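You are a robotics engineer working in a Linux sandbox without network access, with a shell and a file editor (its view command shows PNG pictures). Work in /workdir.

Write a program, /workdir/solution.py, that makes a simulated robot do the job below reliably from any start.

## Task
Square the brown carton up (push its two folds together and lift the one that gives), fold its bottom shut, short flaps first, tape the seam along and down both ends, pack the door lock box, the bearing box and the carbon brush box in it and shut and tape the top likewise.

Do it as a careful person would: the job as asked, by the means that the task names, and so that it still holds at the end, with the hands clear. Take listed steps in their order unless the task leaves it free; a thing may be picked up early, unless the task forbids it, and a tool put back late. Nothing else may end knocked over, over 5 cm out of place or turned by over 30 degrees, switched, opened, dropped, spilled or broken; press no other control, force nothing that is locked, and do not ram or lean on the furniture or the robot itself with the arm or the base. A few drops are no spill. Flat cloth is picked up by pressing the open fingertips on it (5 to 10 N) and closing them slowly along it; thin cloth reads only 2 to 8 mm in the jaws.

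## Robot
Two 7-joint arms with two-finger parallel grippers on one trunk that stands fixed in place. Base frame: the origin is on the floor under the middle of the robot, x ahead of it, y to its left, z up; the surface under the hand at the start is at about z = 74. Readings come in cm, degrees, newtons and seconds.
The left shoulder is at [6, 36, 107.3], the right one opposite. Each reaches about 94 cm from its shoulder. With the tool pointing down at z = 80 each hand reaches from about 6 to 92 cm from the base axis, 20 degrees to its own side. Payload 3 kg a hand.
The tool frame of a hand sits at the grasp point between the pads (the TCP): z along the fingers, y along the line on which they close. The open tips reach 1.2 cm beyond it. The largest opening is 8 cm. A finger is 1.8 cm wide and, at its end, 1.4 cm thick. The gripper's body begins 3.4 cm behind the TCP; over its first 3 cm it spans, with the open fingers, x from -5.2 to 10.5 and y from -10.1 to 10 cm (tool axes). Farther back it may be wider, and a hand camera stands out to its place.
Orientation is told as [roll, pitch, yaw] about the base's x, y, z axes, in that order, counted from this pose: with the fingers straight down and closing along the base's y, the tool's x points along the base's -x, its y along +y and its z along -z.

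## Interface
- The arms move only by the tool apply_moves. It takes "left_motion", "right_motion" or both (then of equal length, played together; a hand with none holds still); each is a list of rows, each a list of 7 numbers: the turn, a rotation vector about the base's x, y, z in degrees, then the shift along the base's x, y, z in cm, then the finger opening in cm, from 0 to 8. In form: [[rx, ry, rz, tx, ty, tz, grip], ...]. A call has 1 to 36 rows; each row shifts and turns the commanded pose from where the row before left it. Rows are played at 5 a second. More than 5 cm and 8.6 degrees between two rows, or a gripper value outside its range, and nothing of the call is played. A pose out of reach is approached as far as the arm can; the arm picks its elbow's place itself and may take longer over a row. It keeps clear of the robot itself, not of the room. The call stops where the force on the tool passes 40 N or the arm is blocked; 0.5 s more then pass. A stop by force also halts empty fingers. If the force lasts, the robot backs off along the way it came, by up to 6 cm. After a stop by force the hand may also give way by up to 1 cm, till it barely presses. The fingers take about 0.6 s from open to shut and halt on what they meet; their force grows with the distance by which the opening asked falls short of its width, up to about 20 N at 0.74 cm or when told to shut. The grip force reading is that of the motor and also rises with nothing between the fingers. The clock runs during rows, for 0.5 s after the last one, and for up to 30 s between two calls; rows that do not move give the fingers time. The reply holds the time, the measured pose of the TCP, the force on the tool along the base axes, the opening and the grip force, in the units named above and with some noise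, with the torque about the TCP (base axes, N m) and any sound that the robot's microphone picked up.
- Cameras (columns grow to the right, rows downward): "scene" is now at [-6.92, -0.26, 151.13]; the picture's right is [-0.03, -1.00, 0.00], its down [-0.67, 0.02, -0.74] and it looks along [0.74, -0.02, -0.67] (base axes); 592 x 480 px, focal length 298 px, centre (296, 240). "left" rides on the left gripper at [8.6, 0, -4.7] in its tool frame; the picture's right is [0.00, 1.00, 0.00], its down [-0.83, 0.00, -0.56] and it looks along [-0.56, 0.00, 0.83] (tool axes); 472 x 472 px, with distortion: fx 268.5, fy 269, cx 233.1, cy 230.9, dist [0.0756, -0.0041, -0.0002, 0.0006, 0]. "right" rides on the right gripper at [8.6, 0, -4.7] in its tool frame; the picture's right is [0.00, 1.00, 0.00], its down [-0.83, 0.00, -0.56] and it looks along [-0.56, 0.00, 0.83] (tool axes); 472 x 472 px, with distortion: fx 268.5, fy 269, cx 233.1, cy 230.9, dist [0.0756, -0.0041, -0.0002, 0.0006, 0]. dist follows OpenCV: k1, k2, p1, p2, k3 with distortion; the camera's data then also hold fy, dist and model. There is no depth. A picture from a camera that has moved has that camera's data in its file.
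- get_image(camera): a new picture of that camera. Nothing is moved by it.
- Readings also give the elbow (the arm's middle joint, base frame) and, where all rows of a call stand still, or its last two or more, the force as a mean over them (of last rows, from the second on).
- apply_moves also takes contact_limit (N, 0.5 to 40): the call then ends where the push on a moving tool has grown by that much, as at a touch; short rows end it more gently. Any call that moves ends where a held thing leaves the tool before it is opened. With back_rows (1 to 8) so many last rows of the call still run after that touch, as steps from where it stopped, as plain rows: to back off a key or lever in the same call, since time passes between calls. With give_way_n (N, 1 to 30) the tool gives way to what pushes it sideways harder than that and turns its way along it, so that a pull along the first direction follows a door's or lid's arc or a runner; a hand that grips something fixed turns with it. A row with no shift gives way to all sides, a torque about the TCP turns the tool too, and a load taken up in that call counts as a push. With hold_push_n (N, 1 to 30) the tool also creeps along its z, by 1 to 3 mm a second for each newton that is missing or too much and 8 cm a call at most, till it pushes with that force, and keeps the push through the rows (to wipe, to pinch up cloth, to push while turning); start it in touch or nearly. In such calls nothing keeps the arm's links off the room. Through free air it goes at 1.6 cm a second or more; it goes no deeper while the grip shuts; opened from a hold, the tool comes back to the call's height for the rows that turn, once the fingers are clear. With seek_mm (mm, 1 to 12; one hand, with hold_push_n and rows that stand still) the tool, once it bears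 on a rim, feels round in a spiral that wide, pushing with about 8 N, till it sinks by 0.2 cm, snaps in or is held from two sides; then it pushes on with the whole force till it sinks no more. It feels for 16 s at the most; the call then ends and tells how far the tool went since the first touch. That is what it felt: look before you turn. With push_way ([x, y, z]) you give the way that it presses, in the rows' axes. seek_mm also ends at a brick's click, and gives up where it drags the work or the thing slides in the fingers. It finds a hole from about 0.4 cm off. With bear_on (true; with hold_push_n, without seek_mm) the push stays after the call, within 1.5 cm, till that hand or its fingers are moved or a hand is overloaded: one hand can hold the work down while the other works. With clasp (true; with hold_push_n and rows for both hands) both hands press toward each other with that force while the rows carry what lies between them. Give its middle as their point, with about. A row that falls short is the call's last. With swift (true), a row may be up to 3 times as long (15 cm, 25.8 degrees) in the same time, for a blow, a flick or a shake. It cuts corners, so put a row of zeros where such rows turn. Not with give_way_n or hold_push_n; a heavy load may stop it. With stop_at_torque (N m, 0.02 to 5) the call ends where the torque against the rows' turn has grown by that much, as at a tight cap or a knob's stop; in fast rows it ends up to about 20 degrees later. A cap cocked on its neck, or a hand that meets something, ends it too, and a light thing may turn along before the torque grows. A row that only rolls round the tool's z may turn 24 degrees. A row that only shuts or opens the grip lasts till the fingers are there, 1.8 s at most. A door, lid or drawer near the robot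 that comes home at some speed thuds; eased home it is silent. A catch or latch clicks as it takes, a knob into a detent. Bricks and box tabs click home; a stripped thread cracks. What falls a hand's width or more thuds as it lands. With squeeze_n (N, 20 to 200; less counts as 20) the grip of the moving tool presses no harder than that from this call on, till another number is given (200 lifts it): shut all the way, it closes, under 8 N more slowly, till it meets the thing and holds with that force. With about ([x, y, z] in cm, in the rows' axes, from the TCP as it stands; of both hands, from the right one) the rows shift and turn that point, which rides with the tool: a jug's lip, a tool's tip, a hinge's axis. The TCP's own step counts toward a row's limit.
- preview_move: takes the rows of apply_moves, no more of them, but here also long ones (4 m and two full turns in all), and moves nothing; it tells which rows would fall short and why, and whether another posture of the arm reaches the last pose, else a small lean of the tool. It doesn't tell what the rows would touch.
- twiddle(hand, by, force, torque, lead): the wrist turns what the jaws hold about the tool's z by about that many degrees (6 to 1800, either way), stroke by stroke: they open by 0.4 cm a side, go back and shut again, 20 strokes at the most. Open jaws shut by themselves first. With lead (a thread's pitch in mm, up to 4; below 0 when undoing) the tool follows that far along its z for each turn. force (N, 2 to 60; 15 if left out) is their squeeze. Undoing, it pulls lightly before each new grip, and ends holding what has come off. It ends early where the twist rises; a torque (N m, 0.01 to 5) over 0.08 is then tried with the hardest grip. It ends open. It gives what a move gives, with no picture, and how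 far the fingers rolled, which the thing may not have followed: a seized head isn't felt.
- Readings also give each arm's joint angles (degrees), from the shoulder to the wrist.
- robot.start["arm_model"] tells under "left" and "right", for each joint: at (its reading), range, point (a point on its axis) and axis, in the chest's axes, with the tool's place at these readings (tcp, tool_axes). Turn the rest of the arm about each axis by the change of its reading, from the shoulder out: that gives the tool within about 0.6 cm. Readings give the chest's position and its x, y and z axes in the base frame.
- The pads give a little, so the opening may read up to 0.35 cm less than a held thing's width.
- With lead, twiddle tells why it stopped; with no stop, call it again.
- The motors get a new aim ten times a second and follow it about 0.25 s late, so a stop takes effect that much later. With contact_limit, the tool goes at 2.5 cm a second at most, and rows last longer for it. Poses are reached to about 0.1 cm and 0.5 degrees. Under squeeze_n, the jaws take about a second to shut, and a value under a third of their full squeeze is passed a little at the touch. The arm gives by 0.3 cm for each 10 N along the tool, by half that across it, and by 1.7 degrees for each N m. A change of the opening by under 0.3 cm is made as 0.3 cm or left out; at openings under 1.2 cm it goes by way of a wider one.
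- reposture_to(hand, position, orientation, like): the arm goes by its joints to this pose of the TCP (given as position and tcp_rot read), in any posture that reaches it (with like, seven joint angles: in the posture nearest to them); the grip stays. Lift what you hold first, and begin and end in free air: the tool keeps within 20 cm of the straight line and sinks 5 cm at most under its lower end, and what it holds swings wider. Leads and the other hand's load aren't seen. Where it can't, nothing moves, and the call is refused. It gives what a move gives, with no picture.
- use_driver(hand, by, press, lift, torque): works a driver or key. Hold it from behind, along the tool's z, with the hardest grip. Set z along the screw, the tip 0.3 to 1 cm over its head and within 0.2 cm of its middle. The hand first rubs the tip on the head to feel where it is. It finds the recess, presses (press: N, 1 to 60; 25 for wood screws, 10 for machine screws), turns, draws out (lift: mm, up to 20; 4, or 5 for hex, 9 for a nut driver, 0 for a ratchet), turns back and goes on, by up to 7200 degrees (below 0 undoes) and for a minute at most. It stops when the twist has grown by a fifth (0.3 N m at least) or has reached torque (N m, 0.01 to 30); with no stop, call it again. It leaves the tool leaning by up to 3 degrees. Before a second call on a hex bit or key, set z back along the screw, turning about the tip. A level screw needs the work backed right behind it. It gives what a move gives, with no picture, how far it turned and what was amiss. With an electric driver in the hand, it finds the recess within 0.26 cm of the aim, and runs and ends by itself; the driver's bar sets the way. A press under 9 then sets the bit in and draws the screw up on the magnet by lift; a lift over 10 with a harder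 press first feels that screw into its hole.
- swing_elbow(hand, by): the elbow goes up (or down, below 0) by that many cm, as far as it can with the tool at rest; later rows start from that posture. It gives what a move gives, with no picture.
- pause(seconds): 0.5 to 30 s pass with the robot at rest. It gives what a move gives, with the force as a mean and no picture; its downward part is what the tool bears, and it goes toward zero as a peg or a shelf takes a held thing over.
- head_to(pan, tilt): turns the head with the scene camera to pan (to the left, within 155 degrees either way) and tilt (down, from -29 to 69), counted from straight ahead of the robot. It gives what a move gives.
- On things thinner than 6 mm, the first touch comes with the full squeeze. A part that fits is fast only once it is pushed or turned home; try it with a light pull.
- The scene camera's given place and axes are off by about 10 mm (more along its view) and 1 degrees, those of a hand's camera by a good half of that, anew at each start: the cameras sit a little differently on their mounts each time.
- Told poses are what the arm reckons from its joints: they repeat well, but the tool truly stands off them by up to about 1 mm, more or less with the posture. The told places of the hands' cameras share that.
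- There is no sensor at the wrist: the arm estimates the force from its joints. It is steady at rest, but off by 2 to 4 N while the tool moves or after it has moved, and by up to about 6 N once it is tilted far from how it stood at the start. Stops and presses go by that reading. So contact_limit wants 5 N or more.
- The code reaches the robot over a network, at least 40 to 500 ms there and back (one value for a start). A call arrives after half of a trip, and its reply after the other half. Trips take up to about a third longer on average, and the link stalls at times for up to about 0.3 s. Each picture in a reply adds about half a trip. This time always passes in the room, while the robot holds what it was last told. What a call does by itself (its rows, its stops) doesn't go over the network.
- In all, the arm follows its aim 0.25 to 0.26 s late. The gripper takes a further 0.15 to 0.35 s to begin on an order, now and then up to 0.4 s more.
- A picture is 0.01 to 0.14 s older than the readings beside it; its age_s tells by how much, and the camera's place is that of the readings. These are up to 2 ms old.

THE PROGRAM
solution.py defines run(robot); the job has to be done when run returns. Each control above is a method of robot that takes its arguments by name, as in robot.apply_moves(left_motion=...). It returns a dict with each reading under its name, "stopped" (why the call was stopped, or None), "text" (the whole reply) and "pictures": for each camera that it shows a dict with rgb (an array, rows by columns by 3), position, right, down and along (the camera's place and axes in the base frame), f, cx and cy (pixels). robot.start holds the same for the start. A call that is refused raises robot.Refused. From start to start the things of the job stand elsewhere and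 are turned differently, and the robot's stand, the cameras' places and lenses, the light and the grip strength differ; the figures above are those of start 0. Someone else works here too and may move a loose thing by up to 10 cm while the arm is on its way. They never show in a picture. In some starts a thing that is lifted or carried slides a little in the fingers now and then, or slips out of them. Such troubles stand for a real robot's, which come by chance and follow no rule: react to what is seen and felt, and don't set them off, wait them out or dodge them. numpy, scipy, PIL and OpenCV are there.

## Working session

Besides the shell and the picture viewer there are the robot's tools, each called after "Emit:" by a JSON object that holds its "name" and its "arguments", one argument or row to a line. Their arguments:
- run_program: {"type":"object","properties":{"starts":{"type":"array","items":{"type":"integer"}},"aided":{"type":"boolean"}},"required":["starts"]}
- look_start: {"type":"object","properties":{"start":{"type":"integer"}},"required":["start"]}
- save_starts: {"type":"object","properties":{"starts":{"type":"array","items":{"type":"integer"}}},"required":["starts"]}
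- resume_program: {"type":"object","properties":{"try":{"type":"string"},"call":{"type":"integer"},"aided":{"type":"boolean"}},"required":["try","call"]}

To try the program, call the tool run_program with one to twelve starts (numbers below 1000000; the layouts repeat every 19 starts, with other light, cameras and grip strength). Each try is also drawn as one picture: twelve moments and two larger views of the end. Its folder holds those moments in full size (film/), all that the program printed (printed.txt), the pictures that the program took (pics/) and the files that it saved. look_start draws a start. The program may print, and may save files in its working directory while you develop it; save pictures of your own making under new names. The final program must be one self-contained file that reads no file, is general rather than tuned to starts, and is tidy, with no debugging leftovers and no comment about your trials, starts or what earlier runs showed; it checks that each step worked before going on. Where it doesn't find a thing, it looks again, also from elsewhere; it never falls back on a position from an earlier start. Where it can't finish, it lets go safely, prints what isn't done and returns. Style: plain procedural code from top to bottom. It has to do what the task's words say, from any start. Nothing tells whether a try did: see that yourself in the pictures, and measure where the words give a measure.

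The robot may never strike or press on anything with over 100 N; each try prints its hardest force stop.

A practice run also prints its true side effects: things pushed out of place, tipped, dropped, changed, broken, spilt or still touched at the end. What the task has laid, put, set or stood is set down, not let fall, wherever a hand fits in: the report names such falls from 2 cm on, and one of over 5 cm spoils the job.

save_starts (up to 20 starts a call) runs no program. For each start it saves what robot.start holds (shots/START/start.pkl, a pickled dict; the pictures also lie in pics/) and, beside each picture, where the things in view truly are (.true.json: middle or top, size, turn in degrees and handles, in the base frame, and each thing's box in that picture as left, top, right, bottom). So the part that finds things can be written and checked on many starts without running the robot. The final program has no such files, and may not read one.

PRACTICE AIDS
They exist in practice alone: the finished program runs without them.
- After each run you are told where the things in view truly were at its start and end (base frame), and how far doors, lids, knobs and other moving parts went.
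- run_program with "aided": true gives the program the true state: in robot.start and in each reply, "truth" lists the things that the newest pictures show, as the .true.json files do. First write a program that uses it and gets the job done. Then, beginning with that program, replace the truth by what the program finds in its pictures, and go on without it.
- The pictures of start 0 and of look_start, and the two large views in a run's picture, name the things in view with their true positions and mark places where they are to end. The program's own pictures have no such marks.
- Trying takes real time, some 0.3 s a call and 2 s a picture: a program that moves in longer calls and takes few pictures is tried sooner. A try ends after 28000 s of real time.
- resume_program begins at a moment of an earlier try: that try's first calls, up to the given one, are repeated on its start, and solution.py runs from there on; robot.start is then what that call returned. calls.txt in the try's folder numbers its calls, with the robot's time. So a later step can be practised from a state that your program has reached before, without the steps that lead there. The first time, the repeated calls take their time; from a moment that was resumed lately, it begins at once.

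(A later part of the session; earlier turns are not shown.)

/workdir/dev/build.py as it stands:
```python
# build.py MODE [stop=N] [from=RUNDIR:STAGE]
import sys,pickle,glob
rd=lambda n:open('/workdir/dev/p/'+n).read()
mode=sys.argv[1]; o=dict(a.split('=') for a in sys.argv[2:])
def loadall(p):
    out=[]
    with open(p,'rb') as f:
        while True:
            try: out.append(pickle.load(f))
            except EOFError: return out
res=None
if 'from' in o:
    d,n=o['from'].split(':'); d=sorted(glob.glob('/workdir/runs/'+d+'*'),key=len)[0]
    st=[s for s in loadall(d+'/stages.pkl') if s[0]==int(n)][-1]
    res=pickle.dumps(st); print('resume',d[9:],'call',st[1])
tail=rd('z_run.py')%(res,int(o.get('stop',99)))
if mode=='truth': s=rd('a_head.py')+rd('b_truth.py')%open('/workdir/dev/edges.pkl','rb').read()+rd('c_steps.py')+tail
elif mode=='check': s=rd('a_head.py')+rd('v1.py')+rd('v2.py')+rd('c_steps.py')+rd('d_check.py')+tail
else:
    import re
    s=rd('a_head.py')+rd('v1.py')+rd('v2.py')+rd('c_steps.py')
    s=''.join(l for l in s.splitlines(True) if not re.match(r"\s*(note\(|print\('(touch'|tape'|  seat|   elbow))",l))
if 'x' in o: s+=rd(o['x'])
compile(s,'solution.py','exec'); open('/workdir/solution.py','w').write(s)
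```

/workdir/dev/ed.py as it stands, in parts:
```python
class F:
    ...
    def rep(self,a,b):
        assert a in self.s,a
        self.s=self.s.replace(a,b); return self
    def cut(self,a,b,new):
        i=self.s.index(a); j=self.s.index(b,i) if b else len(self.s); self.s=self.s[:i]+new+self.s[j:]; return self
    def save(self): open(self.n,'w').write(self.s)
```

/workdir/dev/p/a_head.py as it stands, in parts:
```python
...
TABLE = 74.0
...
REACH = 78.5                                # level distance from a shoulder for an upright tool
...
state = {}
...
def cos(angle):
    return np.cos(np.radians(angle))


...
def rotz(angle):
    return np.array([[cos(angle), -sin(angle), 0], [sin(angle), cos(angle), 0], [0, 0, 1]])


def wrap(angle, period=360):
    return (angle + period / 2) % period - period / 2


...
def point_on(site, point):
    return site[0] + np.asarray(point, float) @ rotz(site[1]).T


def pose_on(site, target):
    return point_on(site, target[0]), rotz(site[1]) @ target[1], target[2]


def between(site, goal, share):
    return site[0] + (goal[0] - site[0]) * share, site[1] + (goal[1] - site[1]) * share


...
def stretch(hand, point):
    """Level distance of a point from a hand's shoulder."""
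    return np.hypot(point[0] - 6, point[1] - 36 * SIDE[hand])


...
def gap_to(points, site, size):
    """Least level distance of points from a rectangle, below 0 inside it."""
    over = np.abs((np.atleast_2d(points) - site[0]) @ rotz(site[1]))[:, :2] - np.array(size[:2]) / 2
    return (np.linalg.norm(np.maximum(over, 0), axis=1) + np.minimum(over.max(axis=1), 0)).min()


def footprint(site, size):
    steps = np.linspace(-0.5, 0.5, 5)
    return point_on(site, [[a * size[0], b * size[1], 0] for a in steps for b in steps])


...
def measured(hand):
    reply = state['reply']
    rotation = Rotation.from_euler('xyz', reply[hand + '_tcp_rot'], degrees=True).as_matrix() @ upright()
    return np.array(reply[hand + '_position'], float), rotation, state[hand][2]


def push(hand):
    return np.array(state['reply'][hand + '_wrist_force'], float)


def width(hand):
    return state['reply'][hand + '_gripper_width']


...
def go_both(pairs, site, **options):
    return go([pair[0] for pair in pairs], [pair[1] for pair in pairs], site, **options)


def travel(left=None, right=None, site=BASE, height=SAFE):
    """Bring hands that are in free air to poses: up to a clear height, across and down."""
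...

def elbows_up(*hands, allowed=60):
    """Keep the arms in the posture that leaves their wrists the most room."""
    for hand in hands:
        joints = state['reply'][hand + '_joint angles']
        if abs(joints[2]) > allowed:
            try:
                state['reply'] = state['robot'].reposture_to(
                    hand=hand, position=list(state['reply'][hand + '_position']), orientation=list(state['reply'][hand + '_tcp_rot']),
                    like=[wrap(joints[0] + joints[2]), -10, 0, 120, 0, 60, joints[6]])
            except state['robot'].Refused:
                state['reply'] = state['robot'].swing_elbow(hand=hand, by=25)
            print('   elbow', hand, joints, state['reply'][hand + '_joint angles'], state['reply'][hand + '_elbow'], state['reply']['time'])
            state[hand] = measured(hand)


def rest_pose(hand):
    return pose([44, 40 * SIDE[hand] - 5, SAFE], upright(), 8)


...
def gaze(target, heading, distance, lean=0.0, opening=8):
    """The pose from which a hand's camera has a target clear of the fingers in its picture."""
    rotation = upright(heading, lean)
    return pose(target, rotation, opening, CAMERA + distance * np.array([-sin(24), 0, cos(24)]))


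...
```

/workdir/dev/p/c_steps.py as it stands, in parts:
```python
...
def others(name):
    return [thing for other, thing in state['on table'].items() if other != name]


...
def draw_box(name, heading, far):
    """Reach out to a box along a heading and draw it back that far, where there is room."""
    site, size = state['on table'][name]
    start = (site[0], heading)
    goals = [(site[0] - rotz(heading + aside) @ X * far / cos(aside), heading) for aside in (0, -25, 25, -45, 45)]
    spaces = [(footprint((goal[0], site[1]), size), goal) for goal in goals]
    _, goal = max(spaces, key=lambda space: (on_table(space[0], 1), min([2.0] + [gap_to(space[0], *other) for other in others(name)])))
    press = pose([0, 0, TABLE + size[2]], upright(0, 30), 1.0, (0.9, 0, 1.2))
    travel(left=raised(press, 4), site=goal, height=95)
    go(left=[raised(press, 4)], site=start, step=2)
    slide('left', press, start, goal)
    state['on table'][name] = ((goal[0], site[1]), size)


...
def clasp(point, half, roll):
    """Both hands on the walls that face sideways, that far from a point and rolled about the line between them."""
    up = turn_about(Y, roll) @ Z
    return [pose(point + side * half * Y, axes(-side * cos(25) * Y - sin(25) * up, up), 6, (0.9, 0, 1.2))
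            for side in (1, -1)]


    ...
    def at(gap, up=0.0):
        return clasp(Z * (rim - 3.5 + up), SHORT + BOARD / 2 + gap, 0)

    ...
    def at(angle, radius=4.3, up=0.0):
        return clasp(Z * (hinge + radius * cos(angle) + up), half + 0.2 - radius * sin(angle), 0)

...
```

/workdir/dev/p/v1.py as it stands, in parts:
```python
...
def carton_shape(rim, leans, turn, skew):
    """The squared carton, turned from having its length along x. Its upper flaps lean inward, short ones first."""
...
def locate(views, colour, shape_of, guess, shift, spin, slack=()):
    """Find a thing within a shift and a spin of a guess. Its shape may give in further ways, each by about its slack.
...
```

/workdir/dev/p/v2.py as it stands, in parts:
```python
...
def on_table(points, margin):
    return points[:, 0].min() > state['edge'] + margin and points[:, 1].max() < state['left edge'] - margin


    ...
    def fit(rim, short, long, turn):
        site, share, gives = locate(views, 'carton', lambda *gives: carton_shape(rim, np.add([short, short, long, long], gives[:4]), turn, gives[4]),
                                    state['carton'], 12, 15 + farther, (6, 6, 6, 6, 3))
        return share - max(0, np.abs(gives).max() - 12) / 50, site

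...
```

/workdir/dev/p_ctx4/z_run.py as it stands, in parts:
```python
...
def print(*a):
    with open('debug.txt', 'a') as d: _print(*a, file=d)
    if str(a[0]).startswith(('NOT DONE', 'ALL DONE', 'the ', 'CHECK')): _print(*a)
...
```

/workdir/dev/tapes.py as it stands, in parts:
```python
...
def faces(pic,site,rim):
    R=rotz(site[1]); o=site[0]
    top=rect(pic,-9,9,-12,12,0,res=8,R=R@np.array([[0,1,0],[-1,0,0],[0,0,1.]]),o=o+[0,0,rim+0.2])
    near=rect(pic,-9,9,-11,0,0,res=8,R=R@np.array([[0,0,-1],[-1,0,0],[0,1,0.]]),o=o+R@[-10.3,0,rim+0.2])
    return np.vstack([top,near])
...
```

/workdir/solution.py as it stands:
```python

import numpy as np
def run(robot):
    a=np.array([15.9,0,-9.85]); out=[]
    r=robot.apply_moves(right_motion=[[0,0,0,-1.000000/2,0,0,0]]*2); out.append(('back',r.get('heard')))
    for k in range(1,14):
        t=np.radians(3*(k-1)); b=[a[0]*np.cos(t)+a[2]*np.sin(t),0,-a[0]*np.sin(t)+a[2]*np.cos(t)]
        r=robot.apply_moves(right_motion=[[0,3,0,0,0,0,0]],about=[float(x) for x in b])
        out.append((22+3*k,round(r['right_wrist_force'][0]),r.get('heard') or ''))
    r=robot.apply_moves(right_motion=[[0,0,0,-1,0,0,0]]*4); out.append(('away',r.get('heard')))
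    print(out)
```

Emit:
{"name": "resume_program", "arguments": {
  "try": "058_start114",
  "call": 201,
  "aided": true
}}

```text
start 114: the program ran to its end; ended at 713 s after 136 calls; force stops 4, the hardest at 49 N; side effects: wc lock was dropped, not set down; wc brushes was dropped, not set down; picture: runs/070_start114/film.png
truly, at the start (base frame, cm): brown carton middle [72.6, -25.0, 74.2], turned -67.0 degrees; door lock box middle [61.1, -6.4, 76.0], turned 73.0 degrees; brown carton inside top [68.5, -26.8, 81.3], turned -67.0 degrees; bearing box middle [73.2, -2.4, 75.0], turned 52.0 degrees; carbon brush box middle [78.8, 14.0, 75.3], turned 53.0 degrees; brown carton left bottom flap middle [63.9, -25.5, 74.8], turned to 0.0 degrees (shut 90.0, open 0.0); brown carton front bottom flap middle [64.7, -28.4, 74.2], turned to 0.0 degrees (shut 90.0, open 0.0); brown carton back bottom flap middle [70.2, -41.3, 75.1], turned to 0.0 degrees (shut 90.0, open 0.0); brown carton right bottom flap middle [71.7, -43.9, 74.4], turned to -0.0 degrees (shut 90.0, open 0.0); brown carton left wall middle [71.5, -22.3, 74.8], turned to 2.0 degrees (shut 90.0, open 0.0); brown carton back wall middle [78.1, -37.9, 75.1], turned to 178.0 degrees (shut 90.0, open 0.0)
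truly, at the end (base frame, cm): brown carton middle [71.1, -2.1, 79.2], turned -3.0 degrees; door lock box middle [72.6, -5.1, 76.6], turned -3.0 degrees; bearing box middle [71.1, -13.7, 75.3], turned -3.0 degrees; brown carton front top flap middle [71.1, -2.1, 87.9], turned to 0.4 degrees (shut 90.0, open 0.0); brown carton back top flap middle [70.6, -17.1, 87.8], turned to -10.3 degrees (shut 90.0, open 0.0); brown carton left top flap middle [64.2, -8.9, 84.3], turned to 83.9 degrees (shut 90.0, open 0.0); brown carton right top flap middle [77.6, -9.7, 84.9], turned to 73.8 degrees (shut 90.0, open 0.0); brown carton left wall middle [60.7, -8.8, 79.2], turned to 88.5 degrees (shut 90.0, open 0.0); brown carton back wall middle [70.7, -16.5, 79.2], turned to 91.5 degrees (shut 90.0, open 0.0); brown carton right wall middle [81.0, -9.9, 79.2], turned to 88.5 degrees (shut 90.0, open 0.0); brown carton right bottom flap middle [77.5, -9.7, 74.5], turned to 89.7 degrees (shut 90.0, open 0.0)
truly, parts that move: brown carton left bottom flap turns from 90 (shut) to 0 (open) degrees: 0 at the start, 0 to 89.8 on the way, 89.7 at the end; brown carton front bottom flap turns from 90 (shut) to 0 (open) degrees: 0 at the start, 0 to 90.2 on the way, 90 at the end; brown carton back bottom flap turns from 90 (shut) to 0 (open) degrees: 0 at the start, 0 to 90 on the way, 90 at the end; brown carton right bottom flap turns from 90 (shut) to 0 (open) degrees: -0 at the start, -0 to 89.8 on the way, 89.7 at the end; brown carton left wall turns from 90 (shut) to 0 (open) degrees: 2 at the start, 2 to 88.5 on the way, 88.5 at the end; brown carton back wall turns from 90 (shut) to 0 (open) degrees: 178 at the start, 91.5 to 178 on the way, 91.5 at the end; brown carton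 right top flap turns from 90 (shut) to 0 (open) degrees: -50.1 at the start, -50.1 to 136.6 on the way, 73.8 at the end; brown carton left top flap turns from 90 (shut) to 0 (open) degrees: -49.4 at the start, -49.4 to 157.5 on the way, 83.9 at the end
CHECK drop door lock box 0.62 [ 7. 14. 97.] ([4.3, -1.7, 76.6], -94.0, 177)
the door lock box slipped from the fingers
CHECK drop bearing box 0.5 [ 3. 18. 96.] ([3.4, 24.3, 75.0], -79.0, 180)
the bearing box slipped from the fingers
CHECK drop carbon brush box 0.59 [-1. 12. 96.] ([-0.6, 6.6, 76.0], 6.0, 0)
the carbon brush box slipped from the fingers
NOT DONE: fold the top shut - Trouble('the carton does not take the shape that it should') | line ['fold_shut:1346', 'reshape:1318']
```

View /workdir/runs/070_start114/film.png

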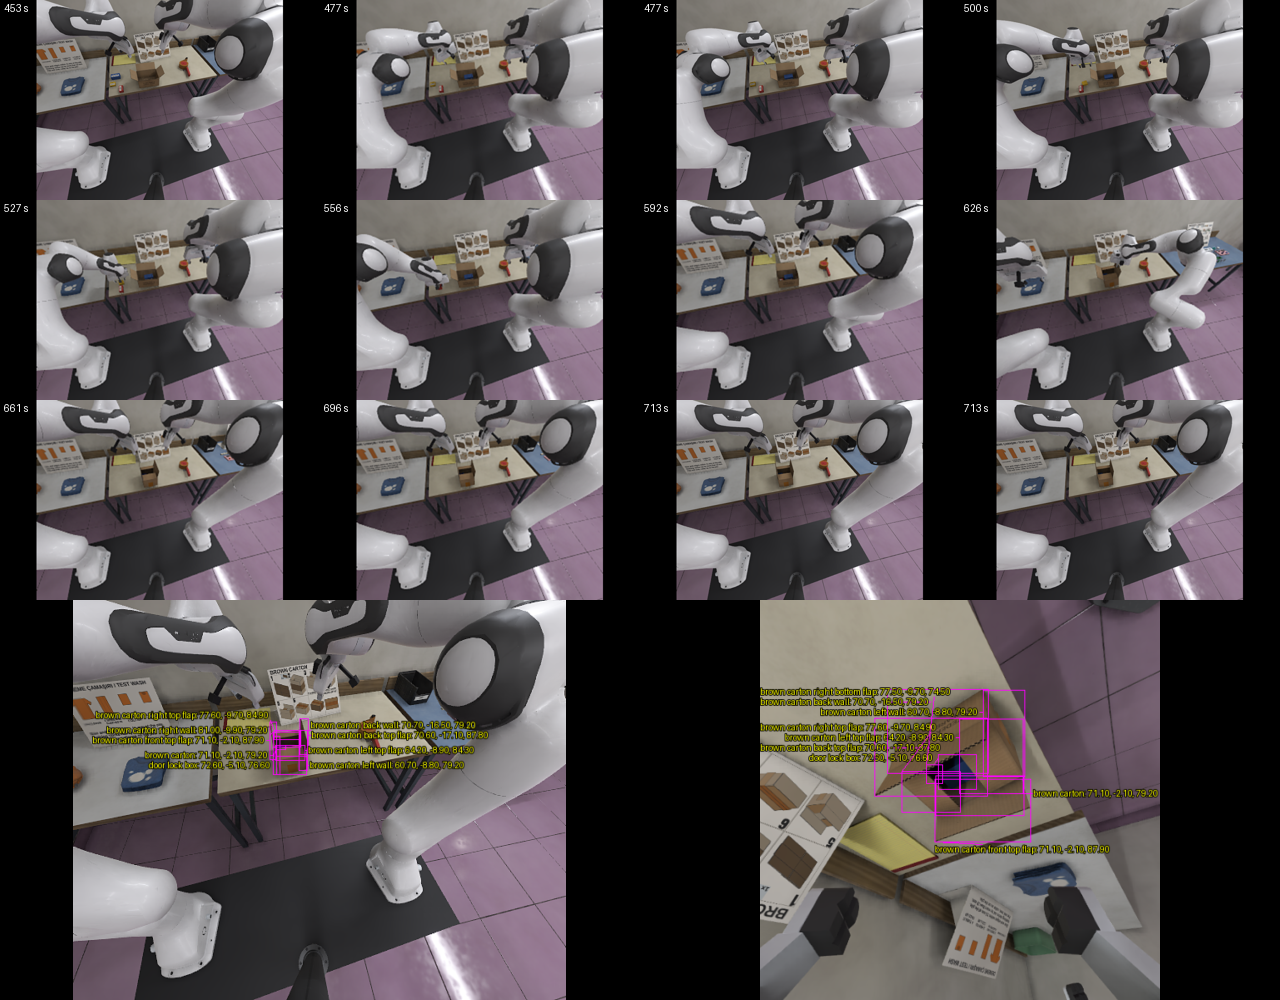

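```bash
cd /workdir/runs/070_start114; cut -c1-220 printed.txt | head -80; ls | head -40; cat /workdir/dev/p/z_run.py | cut -c1-200; cat /workdir/dev/p/d_check.py | cut -c1-220
```

```text
CHECK drop door lock box 0.62 [ 7. 14. 97.] ([4.3, -1.7, 76.6], -94.0, 177)
the door lock box slipped from the fingers
CHECK drop bearing box 0.5 [ 3. 18. 96.] ([3.4, 24.3, 75.0], -79.0, 180)
the bearing box slipped from the fingers
CHECK drop carbon brush box 0.59 [-1. 12. 96.] ([-0.6, 6.6, 76.0], 6.0, 0)
the carbon brush box slipped from the fingers
NOT DONE: fold the top shut - Trouble('the carton does not take the shape that it should') | line ['fold_shut:1346', 'reshape:1318']
calls.txt
debug.txt
film
film.png
log.pkl
pics
printed.txt
solution.py
stages.pkl

import pickle as _pk, traceback as _tb
RESUME = %r
STOP = %r
_print = print
def print(*a):
    with open('debug.txt', 'a') as d: _print(*a, file=d)
    if str(a[0]).startswith(('NOT DONE', 'ALL DONE', 'the ', 'CHECK')): _print(*a)
class _Count:
    def __init__(self, robot): self._r = robot; self.n = 0; self.start = robot.start; self.Refused = robot.Refused
    def __getattr__(self, k):
        f = getattr(self._r, k)
        def call(*a, **kw):
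            self.n += 1
            r = f(*a, **kw)
            if k != 'get_image' and 'time' in r:
                with open('debug.txt', 'a') as d: d.write('      c%%d %%s t%%.1f %%s %%s %%s\n' %% (self.n, k[:5], r['time'], ' '.join("| %%s %%s F%%s w%%s" %% (h[0], np.round(r[h + '_position'], 1).t
            return r
        return call
def run(robot):
    robot = _Count(robot)
    state.update(robot=robot, reply=robot.start, left=(None, None, 8), right=(None, None, 8))
    state.update(left=measured('left'), right=measured('right'))
    first = 0
    if RESUME:
        first, robot.n, saved = _pk.loads(RESUME)
        state.update(saved)
    for number, (name, step, arguments) in enumerate(STEPS):
        if number < first: continue
        with open('stages.pkl', 'ab') as f: _pk.dump((number, robot.n, {k: v for k, v in state.items() if k not in ('robot', 'reply', 'views', 'T')}), f)
        if number == STOP: return
        print('#', number, name, 'call', robot.n, 't', state['reply']['time'])
        try:
            step(*arguments)
        except Exception as trouble:
            print('NOT DONE:', name, '-', repr(trouble)[:200], '| line', [f.name + ':' + str(f.lineno) for f in _tb.extract_tb(trouble.__traceback__)][1:])
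            note('trouble', 'scene')
            return
    travel(rest_pose('left'), rest_pose('right'))
    print('ALL DONE', state['reply']['time'])


# ---- dev logging
import pickle, sys, inspect
_picture, _locate = picture, locate
def snap(cam, tag, **meta):
    r = state['robot'].get_image(camera=cam)
    T = state['T'] = {t['name'].replace('brown carton ', ''): t for t in r.get('truth', [])}
    pic = dict(r['pictures'][cam]); raw = dict(pic)
    pic['rgb'] = cv2.imencode('.png', pic['rgb'])[1]
    keep = {k: state.get(k) for k in ('carton', 'form', 'mount', 'table tint', 'gun', 'on table')}
    with open('log.pkl', 'ab') as f: pickle.dump(dict(tag=tag, cam=cam, pic=pic, truth=T, reply={k: v for k, v in state['reply'].items() if k not in ('pictures', 'text', 'truth')}, state=keep, **meta), f)
    return raw
def picture(hand):
    view = dict(snap(hand, ' '.join(f.function for f in inspect.stack()[1:4] if f.function != '<listcomp>')), hand=hand)
    logs = np.log(cv2.GaussianBlur(view['rgb'].astype(np.float32), (0, 0), 0.7) + 3)
    view['tint'] = logs[..., :2] - logs[..., 1:]
    view['T'] = state['T']
    return view
def flaps(T):
    return ' '.join(''.join(w[0] + w[1] * (w in ('back', 'bottom')) for w in k.split()) + '=%.0f' % t['now'] for k, t in sorted(T.items()) if 'now' in t)
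def locate(views, colour, shape_of, guess, shift, spin, slack=()):
    site, share, x = _locate(views, colour, shape_of, guess, shift, spin, slack)
    T = {}
    for v in views: T.update(v['T'])
    t = None; P = lambda k: np.array(T[k]['centre'])
    if colour in BOXES and colour in T: t = P(colour), T[colour]['yaw']
    if colour == 'tape gun' and 'red tape gun' in T: g = T['red tape gun']; t = np.array(g['handles'][0]) + rotz(g['yaw']) @ X * 5.8, g['yaw']
    if colour == 'carton' and 'brown carton' in T:
        if not len(slack): t = P('brown carton'), T['brown carton']['yaw']
        elif 'back wall' in T: t = (P('brown carton') + P('back wall')) / 2, T['brown carton']['yaw']
    who = inspect.stack()[1].function
    if who not in ('survey', '<genexpr>', '<dictcomp>') and share > 0.0:
        print('  see', who, colour, np.round(site[0][:2], 1), round(site[1], 1), 'share %.2f' % share, np.round(x).astype(int), 'moved', np.round(site[0] - guess[0], 1)[:2],
              'ERR' if t else '', *((np.round(site[0] - t[0], 2)[:2], round(wrap(site[1] - t[1], 90), 1)) if t else ()), flaps(T) if len(slack) else '')
    return site, share, x
def note(tag, cam=None):
    r = state['reply']
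    print(tag, 't%.0f' % r['time'], *["| %s %s F%s w%s q%s" % (h[0], np.round(r[h + '_position'], 1).tolist(), np.round(r[h + '_wrist_force']).astype(int).tolist(), r[h + '_gripper_width'], np.round(r[h + '_joint angles'
    if cam:
        snap(cam, 'note ' + tag); g = state['T'].get('red tape gun'); print('   gun', g and (g['centre'], g['yaw'], g['tilt'], g['foot_top_z'], g['handles']))
_survey = survey
def survey():
    _survey(); print('spot', state['spot'], state['edge'], state['left edge'], state['on table'], state['gun'], state['mount'])
STEPS = (('look over the table', survey, ()),) + STEPS[1:]
```

```bash
cd /workdir/runs/070_start114; sed -n '/^# 2/,$p' debug.txt | grep -v "^      c.*None\s*$" | cut -c1-230 | head -70
```

```text
# 2 fold the top shut call 77 t 570.6
      c78 apply t577.2 | l [67.5, 9.1, 94.4] F[0, 1, -1] w5.97 | r [64.9, -32.4, 94.4] F[0, 0, -1] w6.0  
      c79 apply t579.2 | l [67.3, 5.9, 85.1] F[0, 2, -1] w5.97 | r [65.2, -29.3, 85.1] F[1, -1, -2] w6.0  
      c80 apply t582.4 | l [66.8, -2.7, 86.8] F[2, 8, 3] w5.95 | r [65.7, -20.6, 86.7] F[-2, -7, 4] w6.02  
raised t582 | l [66.8, -2.7, 86.8] F[2, 8, 3] w5.95 q[0, 48, 27, 95, 69, 46, 50] | r [65.7, -20.6, 86.7] F[-2, -7, 4] w6.02 q[-20, 37, 23, 111, 67, 58, 41] 
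      c81 apply t585.8 | l [67.2, 4.0, 98.2] F[0, 2, -1] w5.97 | r [65.3, -27.3, 98.1] F[0, 0, -2] w6.0  
      c82 apply t591.6 | l [56.5, 2.3, 114.0] F[0, 1, 0] w7.96 | r [56.4, -25.6, 113.9] F[0, 1, -1] w8.0  
  see fit carton [ 66.4 -11.6] -3.8 share 0.89 [ 1  0  1 -1  2] moved [0.1 0. ] ERR [0.16 0.04] 2.2 babof=90 batf=-49 baw=93 fbof=90 ftf=-48 lbof=90 ltf=8 lw=87 rbof=90 rtf=8 rw=87
  see fit carton [ 66.3 -11.6] -3.9 share 0.66 [ 3  8  2 -1  2] moved [-0.  0.] ERR [ 0.06 -0.  ] 2.1 babof=90 batf=-49 baw=93 fbof=90 ftf=-48 lbof=90 ltf=8 lw=87 rbof=90 rtf=8 rw=87
      c85 apply t596.1 | l [67.5, 6.4, 94.3] F[1, 0, -2] w7.96 | r [65.2, -29.5, 94.3] F[0, 0, -2] w8.0  
      c86 apply t597.5 | l [67.6, 6.4, 86.4] F[1, 1, -1] w7.96 | r [65.2, -29.5, 86.4] F[0, 0, 0] w8.0  
      c87 apply t602.1 | l [67.2, 1.0, 82.0] F[0, -13, 9] w8.0 | r [65.7, -23.6, 82.7] F[0, 22, 19] w8.02  
short in t602 | l [67.2, 1.0, 82.0] F[0, -13, 9] w8.0 q[26, 46, 4, 89, -3, 45, 28] | r [65.7, -23.6, 82.7] F[0, 22, 19] w8.02 q[7, 31, 4, 115, -1, 33, 15] 
      c88 apply t606.3 | l [67.1, 0.7, 97.2] F[-1, 1, -2] w7.96 | r [65.6, -23.8, 97.2] F[0, 1, -2] w8.0  
      c89 apply t609.8 | l [56.6, 2.4, 113.9] F[0, 1, -1] w7.96 | r [56.5, -25.6, 113.9] F[1, 0, -2] w8.0  
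  see fit carton [ 66.3 -11.8] -3.6 share 0.91 [ 0  0  1 -1  2] moved [-0.  -0.2] ERR [ 0.12 -0.03] 1.4 babof=90 batf=-49 baw=93 fbof=90 ftf=-48 lbof=90 ltf=84 lw=87 rbof=90 rtf=74 rw=87
  see fit carton [ 66.3 -11.7] -3.8 share 0.75 [ 0  0  1 -1  2] moved [-0.  -0.2] ERR [0.13 0.02] 1.2 babof=90 batf=-49 baw=93 fbof=90 ftf=-48 lbof=90 ltf=84 lw=87 rbof=90 rtf=74 rw=87
      c92 apply t613.9 | l [44.0, 35.0, 108.0] F[1, 0, -1] w7.96 | r [52.6, -10.9, 94.4] F[1, 0, 0] w5.0  
      c93 apply t616.0 | l [44.0, 35.0, 108.0] F[0, 0, 0] w7.96 | r [57.3, -11.2, 89.4] F[0, 0, -1] w5.0  
      c94 apply t618.0 | l [44.0, 35.0, 108.0] F[0, 1, 0] w7.96 | r [57.5, -11.3, 89.7] F[3, -1, 3] w0.32  
      c95 apply t625.8 | l [44.0, 35.0, 108.0] F[0, 0, -2] w7.96 | r [69.0, -23.6, 89.7] F[-3, -1, 4] w0.3  
      c96 apply t627.4 | l [44.0, 34.9, 108.0] F[0, 0, 0] w7.96 | r [69.0, -25.9, 96.0] F[0, 0, -2] w5.0  
      c97 apply t632.4 | l [59.3, -0.6, 113.8] F[0, 0, -2] w7.96 | r [59.2, -28.6, 113.8] F[0, -1, -1] w8.0  
      c98 repos t637.2 | l [59.3, -0.5, 113.8] F[0, 1, -1] w7.96 | r [59.2, -28.6, 113.7] F[1, 1, -1] w8.0  
   elbow right [-108.8, 18.9, 119.7, 120.9, -8.6, 59.9, -40.4] [16.6, -8.7, -10.8, 120.9, 9.2, 59.9, -53.2] [9.5, -36.59, 139.8] 637.2
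  see fit carton [ 68.9 -14.5] -0.7 share 0.90 [ 0  0 -2  1 -3] moved [-0.1  0. ] ERR [ 0.1  -0.17] 0.3 babof=90 batf=-36 baw=93 fbof=90 ftf=-48 lbof=90 ltf=84 lw=87 rbof=90 rtf=74 rw=87
  see fit carton [ 62.7 -11.5] -0.9 share 0.17 [ 0  0  0  2 -1] moved [-6.3  3. ] ERR [-6.06  2.82] 0.1 babof=90 batf=-36 baw=93 fbof=90 ftf=-48 lbof=90 ltf=84 lw=87 rbof=90 rtf=74 rw=87
      c101 apply t644.5 | l [69.2, 3.4, 94.7] F[2, 2, -1] w5.97 | r [68.7, -32.3, 94.8] F[0, 0, -2] w5.99  
      c102 apply t646.7 | l [69.1, 0.3, 85.4] F[0, 3, -1] w5.97 | r [68.6, -29.2, 85.6] F[-1, -1, -2] w5.99  
      c103 apply t650.0 | l [69.6, -6.4, 88.0] F[1, 6, 0] w5.97 | r [69.0, -22.6, 88.2] F[1, -5, -1] w6.0  stopped in row 13 (left hand): the force on the tool passed its limit at 45 N (the readings are from after the stop); the c
stopped in row 13 (left hand): the force on the tool passed its limit at 45 N (the readings are from after the stop); the commanded pose is now the measured one
      c104 apply t652.0 | l [69.6, -2.9, 98.6] F[2, 2, -1] w5.97 | r [69.0, -22.6, 88.1] F[1, -2, -2] w5.99  
      c105 apply t654.0 | l [69.6, -2.9, 98.6] F[1, 1, -1] w5.97 | r [68.9, -26.2, 98.8] F[0, 0, -2] w5.99  
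      c106 apply t660.6 | l [59.1, -0.4, 113.9] F[0, 0, 0] w7.96 | r [59.2, -28.5, 113.8] F[1, 0, 0] w8.0  
  see fit carton [ 69.3 -13.3] -1.0 share 0.96 [  0   0  -2 -13  -2] moved [0.4 1.2] ERR [0.11 0.01] 0.0 babof=90 batf=-13 baw=92 fbof=90 ftf=-2 lbof=90 ltf=84 lw=88 rbof=90 rtf=74 rw=88
  see fit carton [ 69.2 -13.1] -0.8 share 0.66 [ 0  0  8 -5 -2] moved [0.3 1.4] ERR [0.04 0.24] 0.2 babof=90 batf=-13 baw=92 fbof=90 ftf=-2 lbof=90 ltf=84 lw=88 rbof=90 rtf=74 rw=88
      c109 apply t664.9 | l [69.5, 1.8, 95.7] F[0, 2, 0] w7.96 | r [68.9, -28.3, 95.7] F[0, 1, -2] w8.0  
      c110 apply t666.5 | l [69.5, 1.7, 86.7] F[0, 1, 0] w7.96 | r [68.9, -28.3, 86.7] F[0, -1, 0] w8.0  
      c111 apply t669.0 | l [70.4, -2.0, 86.7] F[1, 10, 2] w7.88 | r [69.4, -24.7, 86.9] F[-1, -9, 0] w7.9  stopped in row 10 (left hand): the force on the tool passed its limit at 45 N (the readings are from after the stop); the 
stopped in row 10 (left hand): the force on the tool passed its limit at 45 N (the readings are from after the stop); the commanded pose is now the measured one
      c112 apply t671.0 | l [70.2, 0.0, 98.8] F[1, 2, 0] w7.96 | r [69.4, -24.4, 86.8] F[-1, -3, 1] w7.98  
      c113 apply t673.0 | l [70.2, -0.0, 98.8] F[0, 1, -1] w7.96 | r [69.3, -26.7, 98.9] F[0, 0, -2] w8.0  
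      c114 apply t676.5 | l [59.4, 0.8, 113.9] F[-1, 1, 1] w7.96 | r [59.5, -27.3, 113.9] F[0, 1, -1] w8.0  
  see fit carton [ 69.8 -11.9] -2.2 share 0.76 [  0   0 -10 -37  -2] moved [0.5 1.3] ERR [0.03 0.05] -0.2 batf=-12 baw=92 fbof=90 ftf=-1 lbof=90 ltf=84 lw=88 rbof=90 rtf=74 rw=88
  see fit carton [ 69.8 -11.8] -1.7 share 0.81 [  0   0   1 -68  -1] moved [0.5 1.5] ERR [0.04 0.2 ] 0.3 batf=-12 baw=92 fbof=90 ftf=-1 lbof=90 ltf=84 lw=88 rbof=90 rtf=74 rw=88
      c117 apply t679.0 | l [53.9, -0.4, 117.8] F[1, 0, -1] w7.96 | r [53.9, -26.1, 117.9] F[1, 0, -1] w8.0  
  see fit carton [ 69.8 -12. ] -2.0 share 0.74 [ 0  0 -1 50 -2] moved [0.6 1.3] ERR [0.06 0.03] 0.0 batf=-12 baw=92 ftf=-1 ltf=84 lw=88 rtf=74
  see fit carton [ 69.9 -12. ] -2.0 share 0.92 [  0   0   0 -12  -2] moved [0.6 1.3] ERR [0.1  0.02] 0.0 batf=-12 baw=92 ftf=-1 ltf=84 lw=88 rtf=74
      c120 apply t683.6 | l [70.4, 3.0, 95.6] F[0, 1, -2] w7.96 | r [69.3, -27.0, 95.6] F[0, -1, -1] w8.0  
      c121 apply t685.4 | l [70.5, 3.0, 86.6] F[0, 1, 0] w7.96 | r [69.3, -27.0, 86.7] F[0, -1, 0] w8.0  
      c122 apply t688.0 | l [71.2, -0.8, 86.6] F[0, 10, 1] w7.88 | r [70.0, -23.4, 87.0] F[-1, -9, 0] w7.92  stopped in row 10 (left hand): the force on the tool passed its limit at 49 N (the readings are from after the stop); the
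stopped in row 10 (left hand): the force on the tool passed its limit at 49 N (the readings are from after the stop); the commanded pose is now the measured one
      c123 apply t690.0 | l [71.0, 1.3, 98.6] F[0, 0, -1] w7.96 | r [69.9, -23.0, 86.8] F[1, -2, 0] w7.98  
      c124 apply t692.0 | l [71.1, 1.3, 98.7] F[0, 0, -1] w7.96 | r [69.8, -25.4, 99.0] F[0, 0, -2] w8.0  
      c125 apply t696.2 | l [60.1, 2.0, 113.9] F[1, 1, 0] w7.96 | r [60.1, -25.9, 113.9] F[1, 1, -1] w8.0  
  see fit carton [ 70.4 -10.6] -2.8 share 0.75 [  0   0  -9 -26  -2] moved [0.5 1.4] ERR [0.06 0.05] 0.2 batf=-11 baw=92 ftf=0 lbof=90 ltf=84 lw=88 rbof=90 rtf=74 rw=88
  see fit carton [ 70.4 -10.6] -2.7 share 0.97 [  0   0   0 -11  -2] moved [0.6 1.4] ERR [0.12 0.03] 0.3 batf=-11 baw=92 ftf=0 lbof=90 ltf=84 lw=88 rbof=90 rtf=74 rw=88
      c128 apply t700.5 | l [71.1, 4.5, 95.6] F[1, 0, -1] w7.96 | r [69.8, -25.7, 95.4] F[0, 0, -1] w8.0  
      c129 apply t702.1 | l [71.1, 4.5, 86.7] F[0, 1, -1] w7.96 | r [69.8, -25.7, 86.6] F[0, 1, -1] w8.0  
      c130 apply t704.6 | l [71.7, 0.7, 86.7] F[0, 10, 1] w7.88 | r [70.4, -22.0, 86.7] F[-2, -10, 2] w7.92  stopped in row 10 (left hand): the force on the tool passed its limit at 49 N (the readings are from after the stop); the
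stopped in row 10 (left hand): the force on the tool passed its limit at 49 N (the readings are from after the stop); the commanded pose is now the measured one
      c131 apply t706.6 | l [71.6, 2.8, 98.7] F[0, 1, -1] w7.96 | r [70.4, -21.7, 86.7] F[2, -2, -2] w7.98  
      c132 apply t708.6 | l [71.6, 2.8, 98.7] F[1, 0, -1] w7.96 | r [70.2, -24.1, 98.8] F[0, 1, -2] w8.0  
      c133 apply t712.1 | l [60.6, 3.4, 113.9] F[0, 0, 1] w7.96 | r [60.6, -24.6, 113.9] F[1, 0, -1] w8.0  
  see fit carton [70.9 -9.2] -3.4 share 0.76 [  0   0  -9 -17  -2] moved [0.5 1.4] ERR [0.02 0.07] -0.4 batf=-10 baw=92 ftf=0 lbof=90 ltf=84 lw=88 rbof=90 rtf=74 rw=88
  see fit carton [71.  -9.2] -3.3 share 0.96 [  0   0   1 -10  -2] moved [0.6 1.4] ERR [0.08 0.05] -0.3 batf=-10 baw=92 ftf=0 lbof=90 ltf=84 lw=88 rbof=90 rtf=74 rw=88
NOT DONE: fold the top shut - Trouble('the carton does not take the shape that it should') | line ['fold_shut:1346', 'reshape:1318']
trouble t712 | l [60.6, 3.4, 113.9] F[0, 0, 1] w7.96 q[8, 8, 23, 102, 2, 59, -26] | r [60.6, -24.6, 113.9] F[1, 0, -1] w8.0 q[14, -5, -4, 117, 9, 60, -50] 
   gun None
```

```bash
cd /workdir/dev; python build.py final; cd ..; wc solution.py; awk 'length>130{print FILENAME": "FNR": "length}' solution.py | wc -l; awk 'length>130{print FNR": "$0}' solution.py | cut -c1-170; python - <<'E'
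import ast,re,collections
s=open('/workdir/solution.py').read(); t=ast.parse(s)
names=[n.name for n in t.body if isinstance(n,(ast.FunctionDef,ast.ClassDef))]
for n in t.body:
    if isinstance(n,ast.Assign):
        for x in ast.walk(n.targets[0]):
            if isinstance(x,ast.Name): names.append(x.id)
use=collections.Counter(x.id for x in ast.walk(t) if isinstance(x,ast.Name) and isinstance(x.ctx,ast.Load))
print('unused',[n for n in names if not use[n]])
for f in ast.walk(t):
    if isinstance(f,ast.FunctionDef):
        st={x.id for x in ast.walk(f) if isinstance(x,ast.Name) and isinstance(x.ctx,ast.Store)}|{a.arg for a in f.args.args}
        ld={x.id for x in ast.walk(f) if isinstance(x,ast.Name) and isinstance(x.ctx,ast.Load)}
        if st-ld-{'_'}: print(f.name,st-ld-{'_'})
print(collections.Counter(re.findall(r"state(?:\[|\.pop\(|\.setdefault\()'([^']+)'",s)))
print([l for l in s.splitlines() if 'print(' in l or 'note' in l])
E
```

```text
 1365  8102 63146 solution.py
11
225:                     hand=hand, position=list(state['reply'][hand + '_position']), orientation=list(state['reply'][hand + '_tcp_rot']),
395:         faces += [[foot - wide, foot + wide, knee + wide, knee - wide], [knee - narrow, knee + narrow, tip + narrow, tip - narrow]]
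422:     ahead, behind = (map_coordinates(mask, (3 * (pixels + way * normals)).T[::-1], order=0, mode='nearest') for way in (1.2, -1.2))
523:             travel(*[gaze([74, 25 * side - 15 + side * wider / 2, TABLE], heading, distance, lean) for side in (1, -1)], height=98)
532:         found = {name: max((locate([view], name, lambda: shapes[name], site, 0, 0) for view in views_of[name]), key=lambda fit: fit[1])
622:         site, share, gives = locate(views, 'carton', lambda *gives: carton_shape(rim, np.add([short, short, long, long], gives[:4]), turn, gives[4]),
716:             fingers = point_on((point, yaw), [[x, side * (opening / 2 + y), 0] for x in (-1, 2) for y in (0, 2) for side in (-1, 1)])
743:     _, goal = max(spaces, key=lambda space: (on_table(space[0], 1), min([2.0] + [gap_to(space[0], *other) for other in others(name)])))
757:             heading = next((heading for heading in (-90, -75, -60) if stretch('left', site[0] - 11 * rotz(heading) @ X) < REACH - 1), -45)
953:     go_both([[pose_on(between(site, goal, share), hand) for hand in clasp(point * [1 - share, 1, 0] + Z * 92, tight, roll + 90 * share)]
970:     go_both([[pose_on(between(site, state['spot'], share), hand) for hand in at(-0.5)] for share in (0.5, 1)], BASE, step=0.6, turn=2)
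unused ['push', 'run']
Counter({'carton': 29, 'spot': 22, 'on table': 20, 'gun': 16, 'reply': 12, 'robot': 6, 'edge': 6, 'left': 5, 'heard': 4, 'table tint': 4, 'form': 4, 'right': 4, 'mount': 3, 'left edge': 3, 'gun home': 3, 'doubted': 2, 'views': 2, 'as gripped': 2})
['def footprint(site, size):', '            print(trouble)', '        print(trouble)', "        print('the %s slid in the fingers' % name)", "        print('the %s slipped from the fingers' % name)", '    spaces = [(footprint((goal[0], site[1]), size), goal) for goal in goals]', "    print('the %s slipped from the fingers' % name)", '    corners = footprint(site, size)', '                corners = footprint(site, size)', '            print(trouble)', '            print(trouble)', '        print(trouble)', '            print(trouble)', "            print('Stopped: %s. Not done: %s.' % (trouble, ', '.join(name for name, _, _ in STEPS[number:])))"]
```

```bash
cd /workdir/dev; grep -n "push(" p/d_check.py p/z_run.py p/x3.py p/c_steps.py p/v*.py | cut -c1-100; python - <<'E'
from ed import F
f=F('a_head.py')
f.cut("def push(hand):","def width(hand)","")
f.cut("def elbows_up","def rest_pose",'''def elbows_up(*hands, allowed=60):
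    """Keep the arms in the posture that leaves their wrists the most room."""
    for hand in hands:
        position, orientation, joints = (list(state['reply'][hand + key]) for key in ('_position', '_tcp_rot', '_joint angles'))
        if abs(joints[2]) > allowed:
            posture = [wrap(joints[0] + joints[2]), -10, 0, 120, 0, 60, joints[6]]
            try:
                state['reply'] = state['robot'].reposture_to(hand=hand, position=position, orientation=orientation, like=posture)
            except state['robot'].Refused:
                state['reply'] = state['robot'].swing_elbow(hand=hand, by=25)
            print('   elbow', hand, joints, state['reply'][hand + '_joint angles'], state['reply'][hand + '_elbow'], state['reply']['time'])
            state[hand] = measured(hand)


''')
f.save()
f=F('v1.py')
f.rep("""        faces += [[foot - wide, foot + wide, knee + wide, knee - wide], [knee - narrow, knee + narrow, tip + narrow, tip - narrow]]
""","""        faces.append([foot - wide, foot + wide, knee + wide, knee - wide])
        faces.append([knee - narrow, knee + narrow, tip + narrow, tip - narrow])
""")
f.rep("""    ahead, behind = (map_coordinates(mask, (3 * (pixels + way * normals)).T[::-1], order=0, mode='nearest') for way in (1.2, -1.2))
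""","""    ahead, behind = (map_coordinates(mask, (3 * (pixels + way * normals)).T[::-1], order=0, mode='nearest')
                     for way in (1.2, -1.2))
""")
f.save()
f=F('v2.py')
f.rep("""            travel(*[gaze([74, 25 * side - 15 + side * wider / 2, TABLE], heading, distance, lean) for side in (1, -1)], height=98)
""","""            aims = [[74, side * (25 + wider / 2) - 15, TABLE] for side in (1, -1)]
            travel(*[gaze(aim, heading, distance, lean) for aim in aims], height=98)
""")
f.rep("""        found = {name: max((locate([view], name, lambda: shapes[name], site, 0, 0) for view in views_of[name]), key=lambda fit: fit[1])
                 for name, site in sites.items()}
""","""        fits = {name: [locate([view], name, lambda: shapes[name], site, 0, 0) for view in views_of[name]]
                for name, site in sites.items()}
        found = {name: max(fits[name], key=lambda fit: fit[1]) for name in sites}
""")
f.rep("""        site, share, gives = locate(views, 'carton', lambda *gives: carton_shape(rim, np.add([short, short, long, long], gives[:4]), turn, gives[4]),
                                    state['carton'], 12, 15 + farther, (6, 6, 6, 6, 3))
""","""        def shape_of(*gives):
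            return carton_shape(rim, np.add([short, short, long, long], gives[:4]), turn, gives[4])

        site, share, gives = locate(views, 'carton', shape_of, state['carton'], 12, 15 + farther, (6, 6, 6, 6, 3))
""")
f.save()
f=F('c_steps.py')
f.rep("""            fingers = point_on((point, yaw), [[x, side * (opening / 2 + y), 0] for x in (-1, 2) for y in (0, 2) for side in (-1, 1)])
""","""            fingers = point_on((point, yaw), [[x, side * (opening / 2 + y), 0]
                                              for x in (-1, 2) for y in (0, 2) for side in (-1, 1)])
""")
f.rep("""    site, size = state['on table'][name]
    start = (site[0], heading)
    goals = [(site[0] - rotz(heading + aside) @ X * far / cos(aside), heading) for aside in (0, -25, 25, -45, 45)]
    spaces = [(footprint((goal[0], site[1]), size), goal) for goal in goals]
    _, goal = max(spaces, key=lambda space: (on_table(space[0], 1), min([2.0] + [gap_to(space[0], *other) for other in others(name)])))
""","""    def room(goal):
        corners = footprint((goal[0], site[1]), size)
        return on_table(corners, 1), min([2.0] + [gap_to(corners, *other) for other in others(name)])

    site, size = state['on table'][name]
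    start = (site[0], heading)
    goal = max(((site[0] - rotz(heading + aside) @ X * far / cos(aside), heading) for aside in (0, -25, 25, -45, 45)), key=room)
""")
f.rep("""            heading = next((heading for heading in (-90, -75, -60) if stretch('left', site[0] - 11 * rotz(heading) @ X) < REACH - 1), -45)
""","""            wrists = {heading: site[0] - 11 * rotz(heading) @ X for heading in (-90, -75, -60)}
            heading = next((heading for heading in wrists if stretch('left', wrists[heading]) < REACH - 1), -45)
""")
f.rep("""    go_both([[pose_on(between(site, goal, share), hand) for hand in clasp(point * [1 - share, 1, 0] + Z * 92, tight, roll + 90 * share)]
             for share in np.linspace(0, 1, 19)[1:]], BASE, turn=5.5)
""","""    go_both([[pose_on(between(site, goal, share), hand)
              for hand in clasp(point * [1 - share, 1, 0] + Z * 92, tight, roll + 90 * share)]
             for share in np.linspace(0, 1, 19)[1:]], BASE, turn=5.5)
""")
f.rep("""    go_both([[pose_on(between(site, state['spot'], share), hand) for hand in at(-0.5)] for share in (0.5, 1)], BASE, step=0.6, turn=2)
""","""    go_both([[pose_on(between(site, state['spot'], share), hand) for hand in at(-0.5)] for share in (0.5, 1)],
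            BASE, step=0.6, turn=2)
""")
f.save()
E
python build.py final; awk 'length>130{print FNR": "length}' ../solution.py; cp -r p p_ctx5
```

```text
(no output)
```

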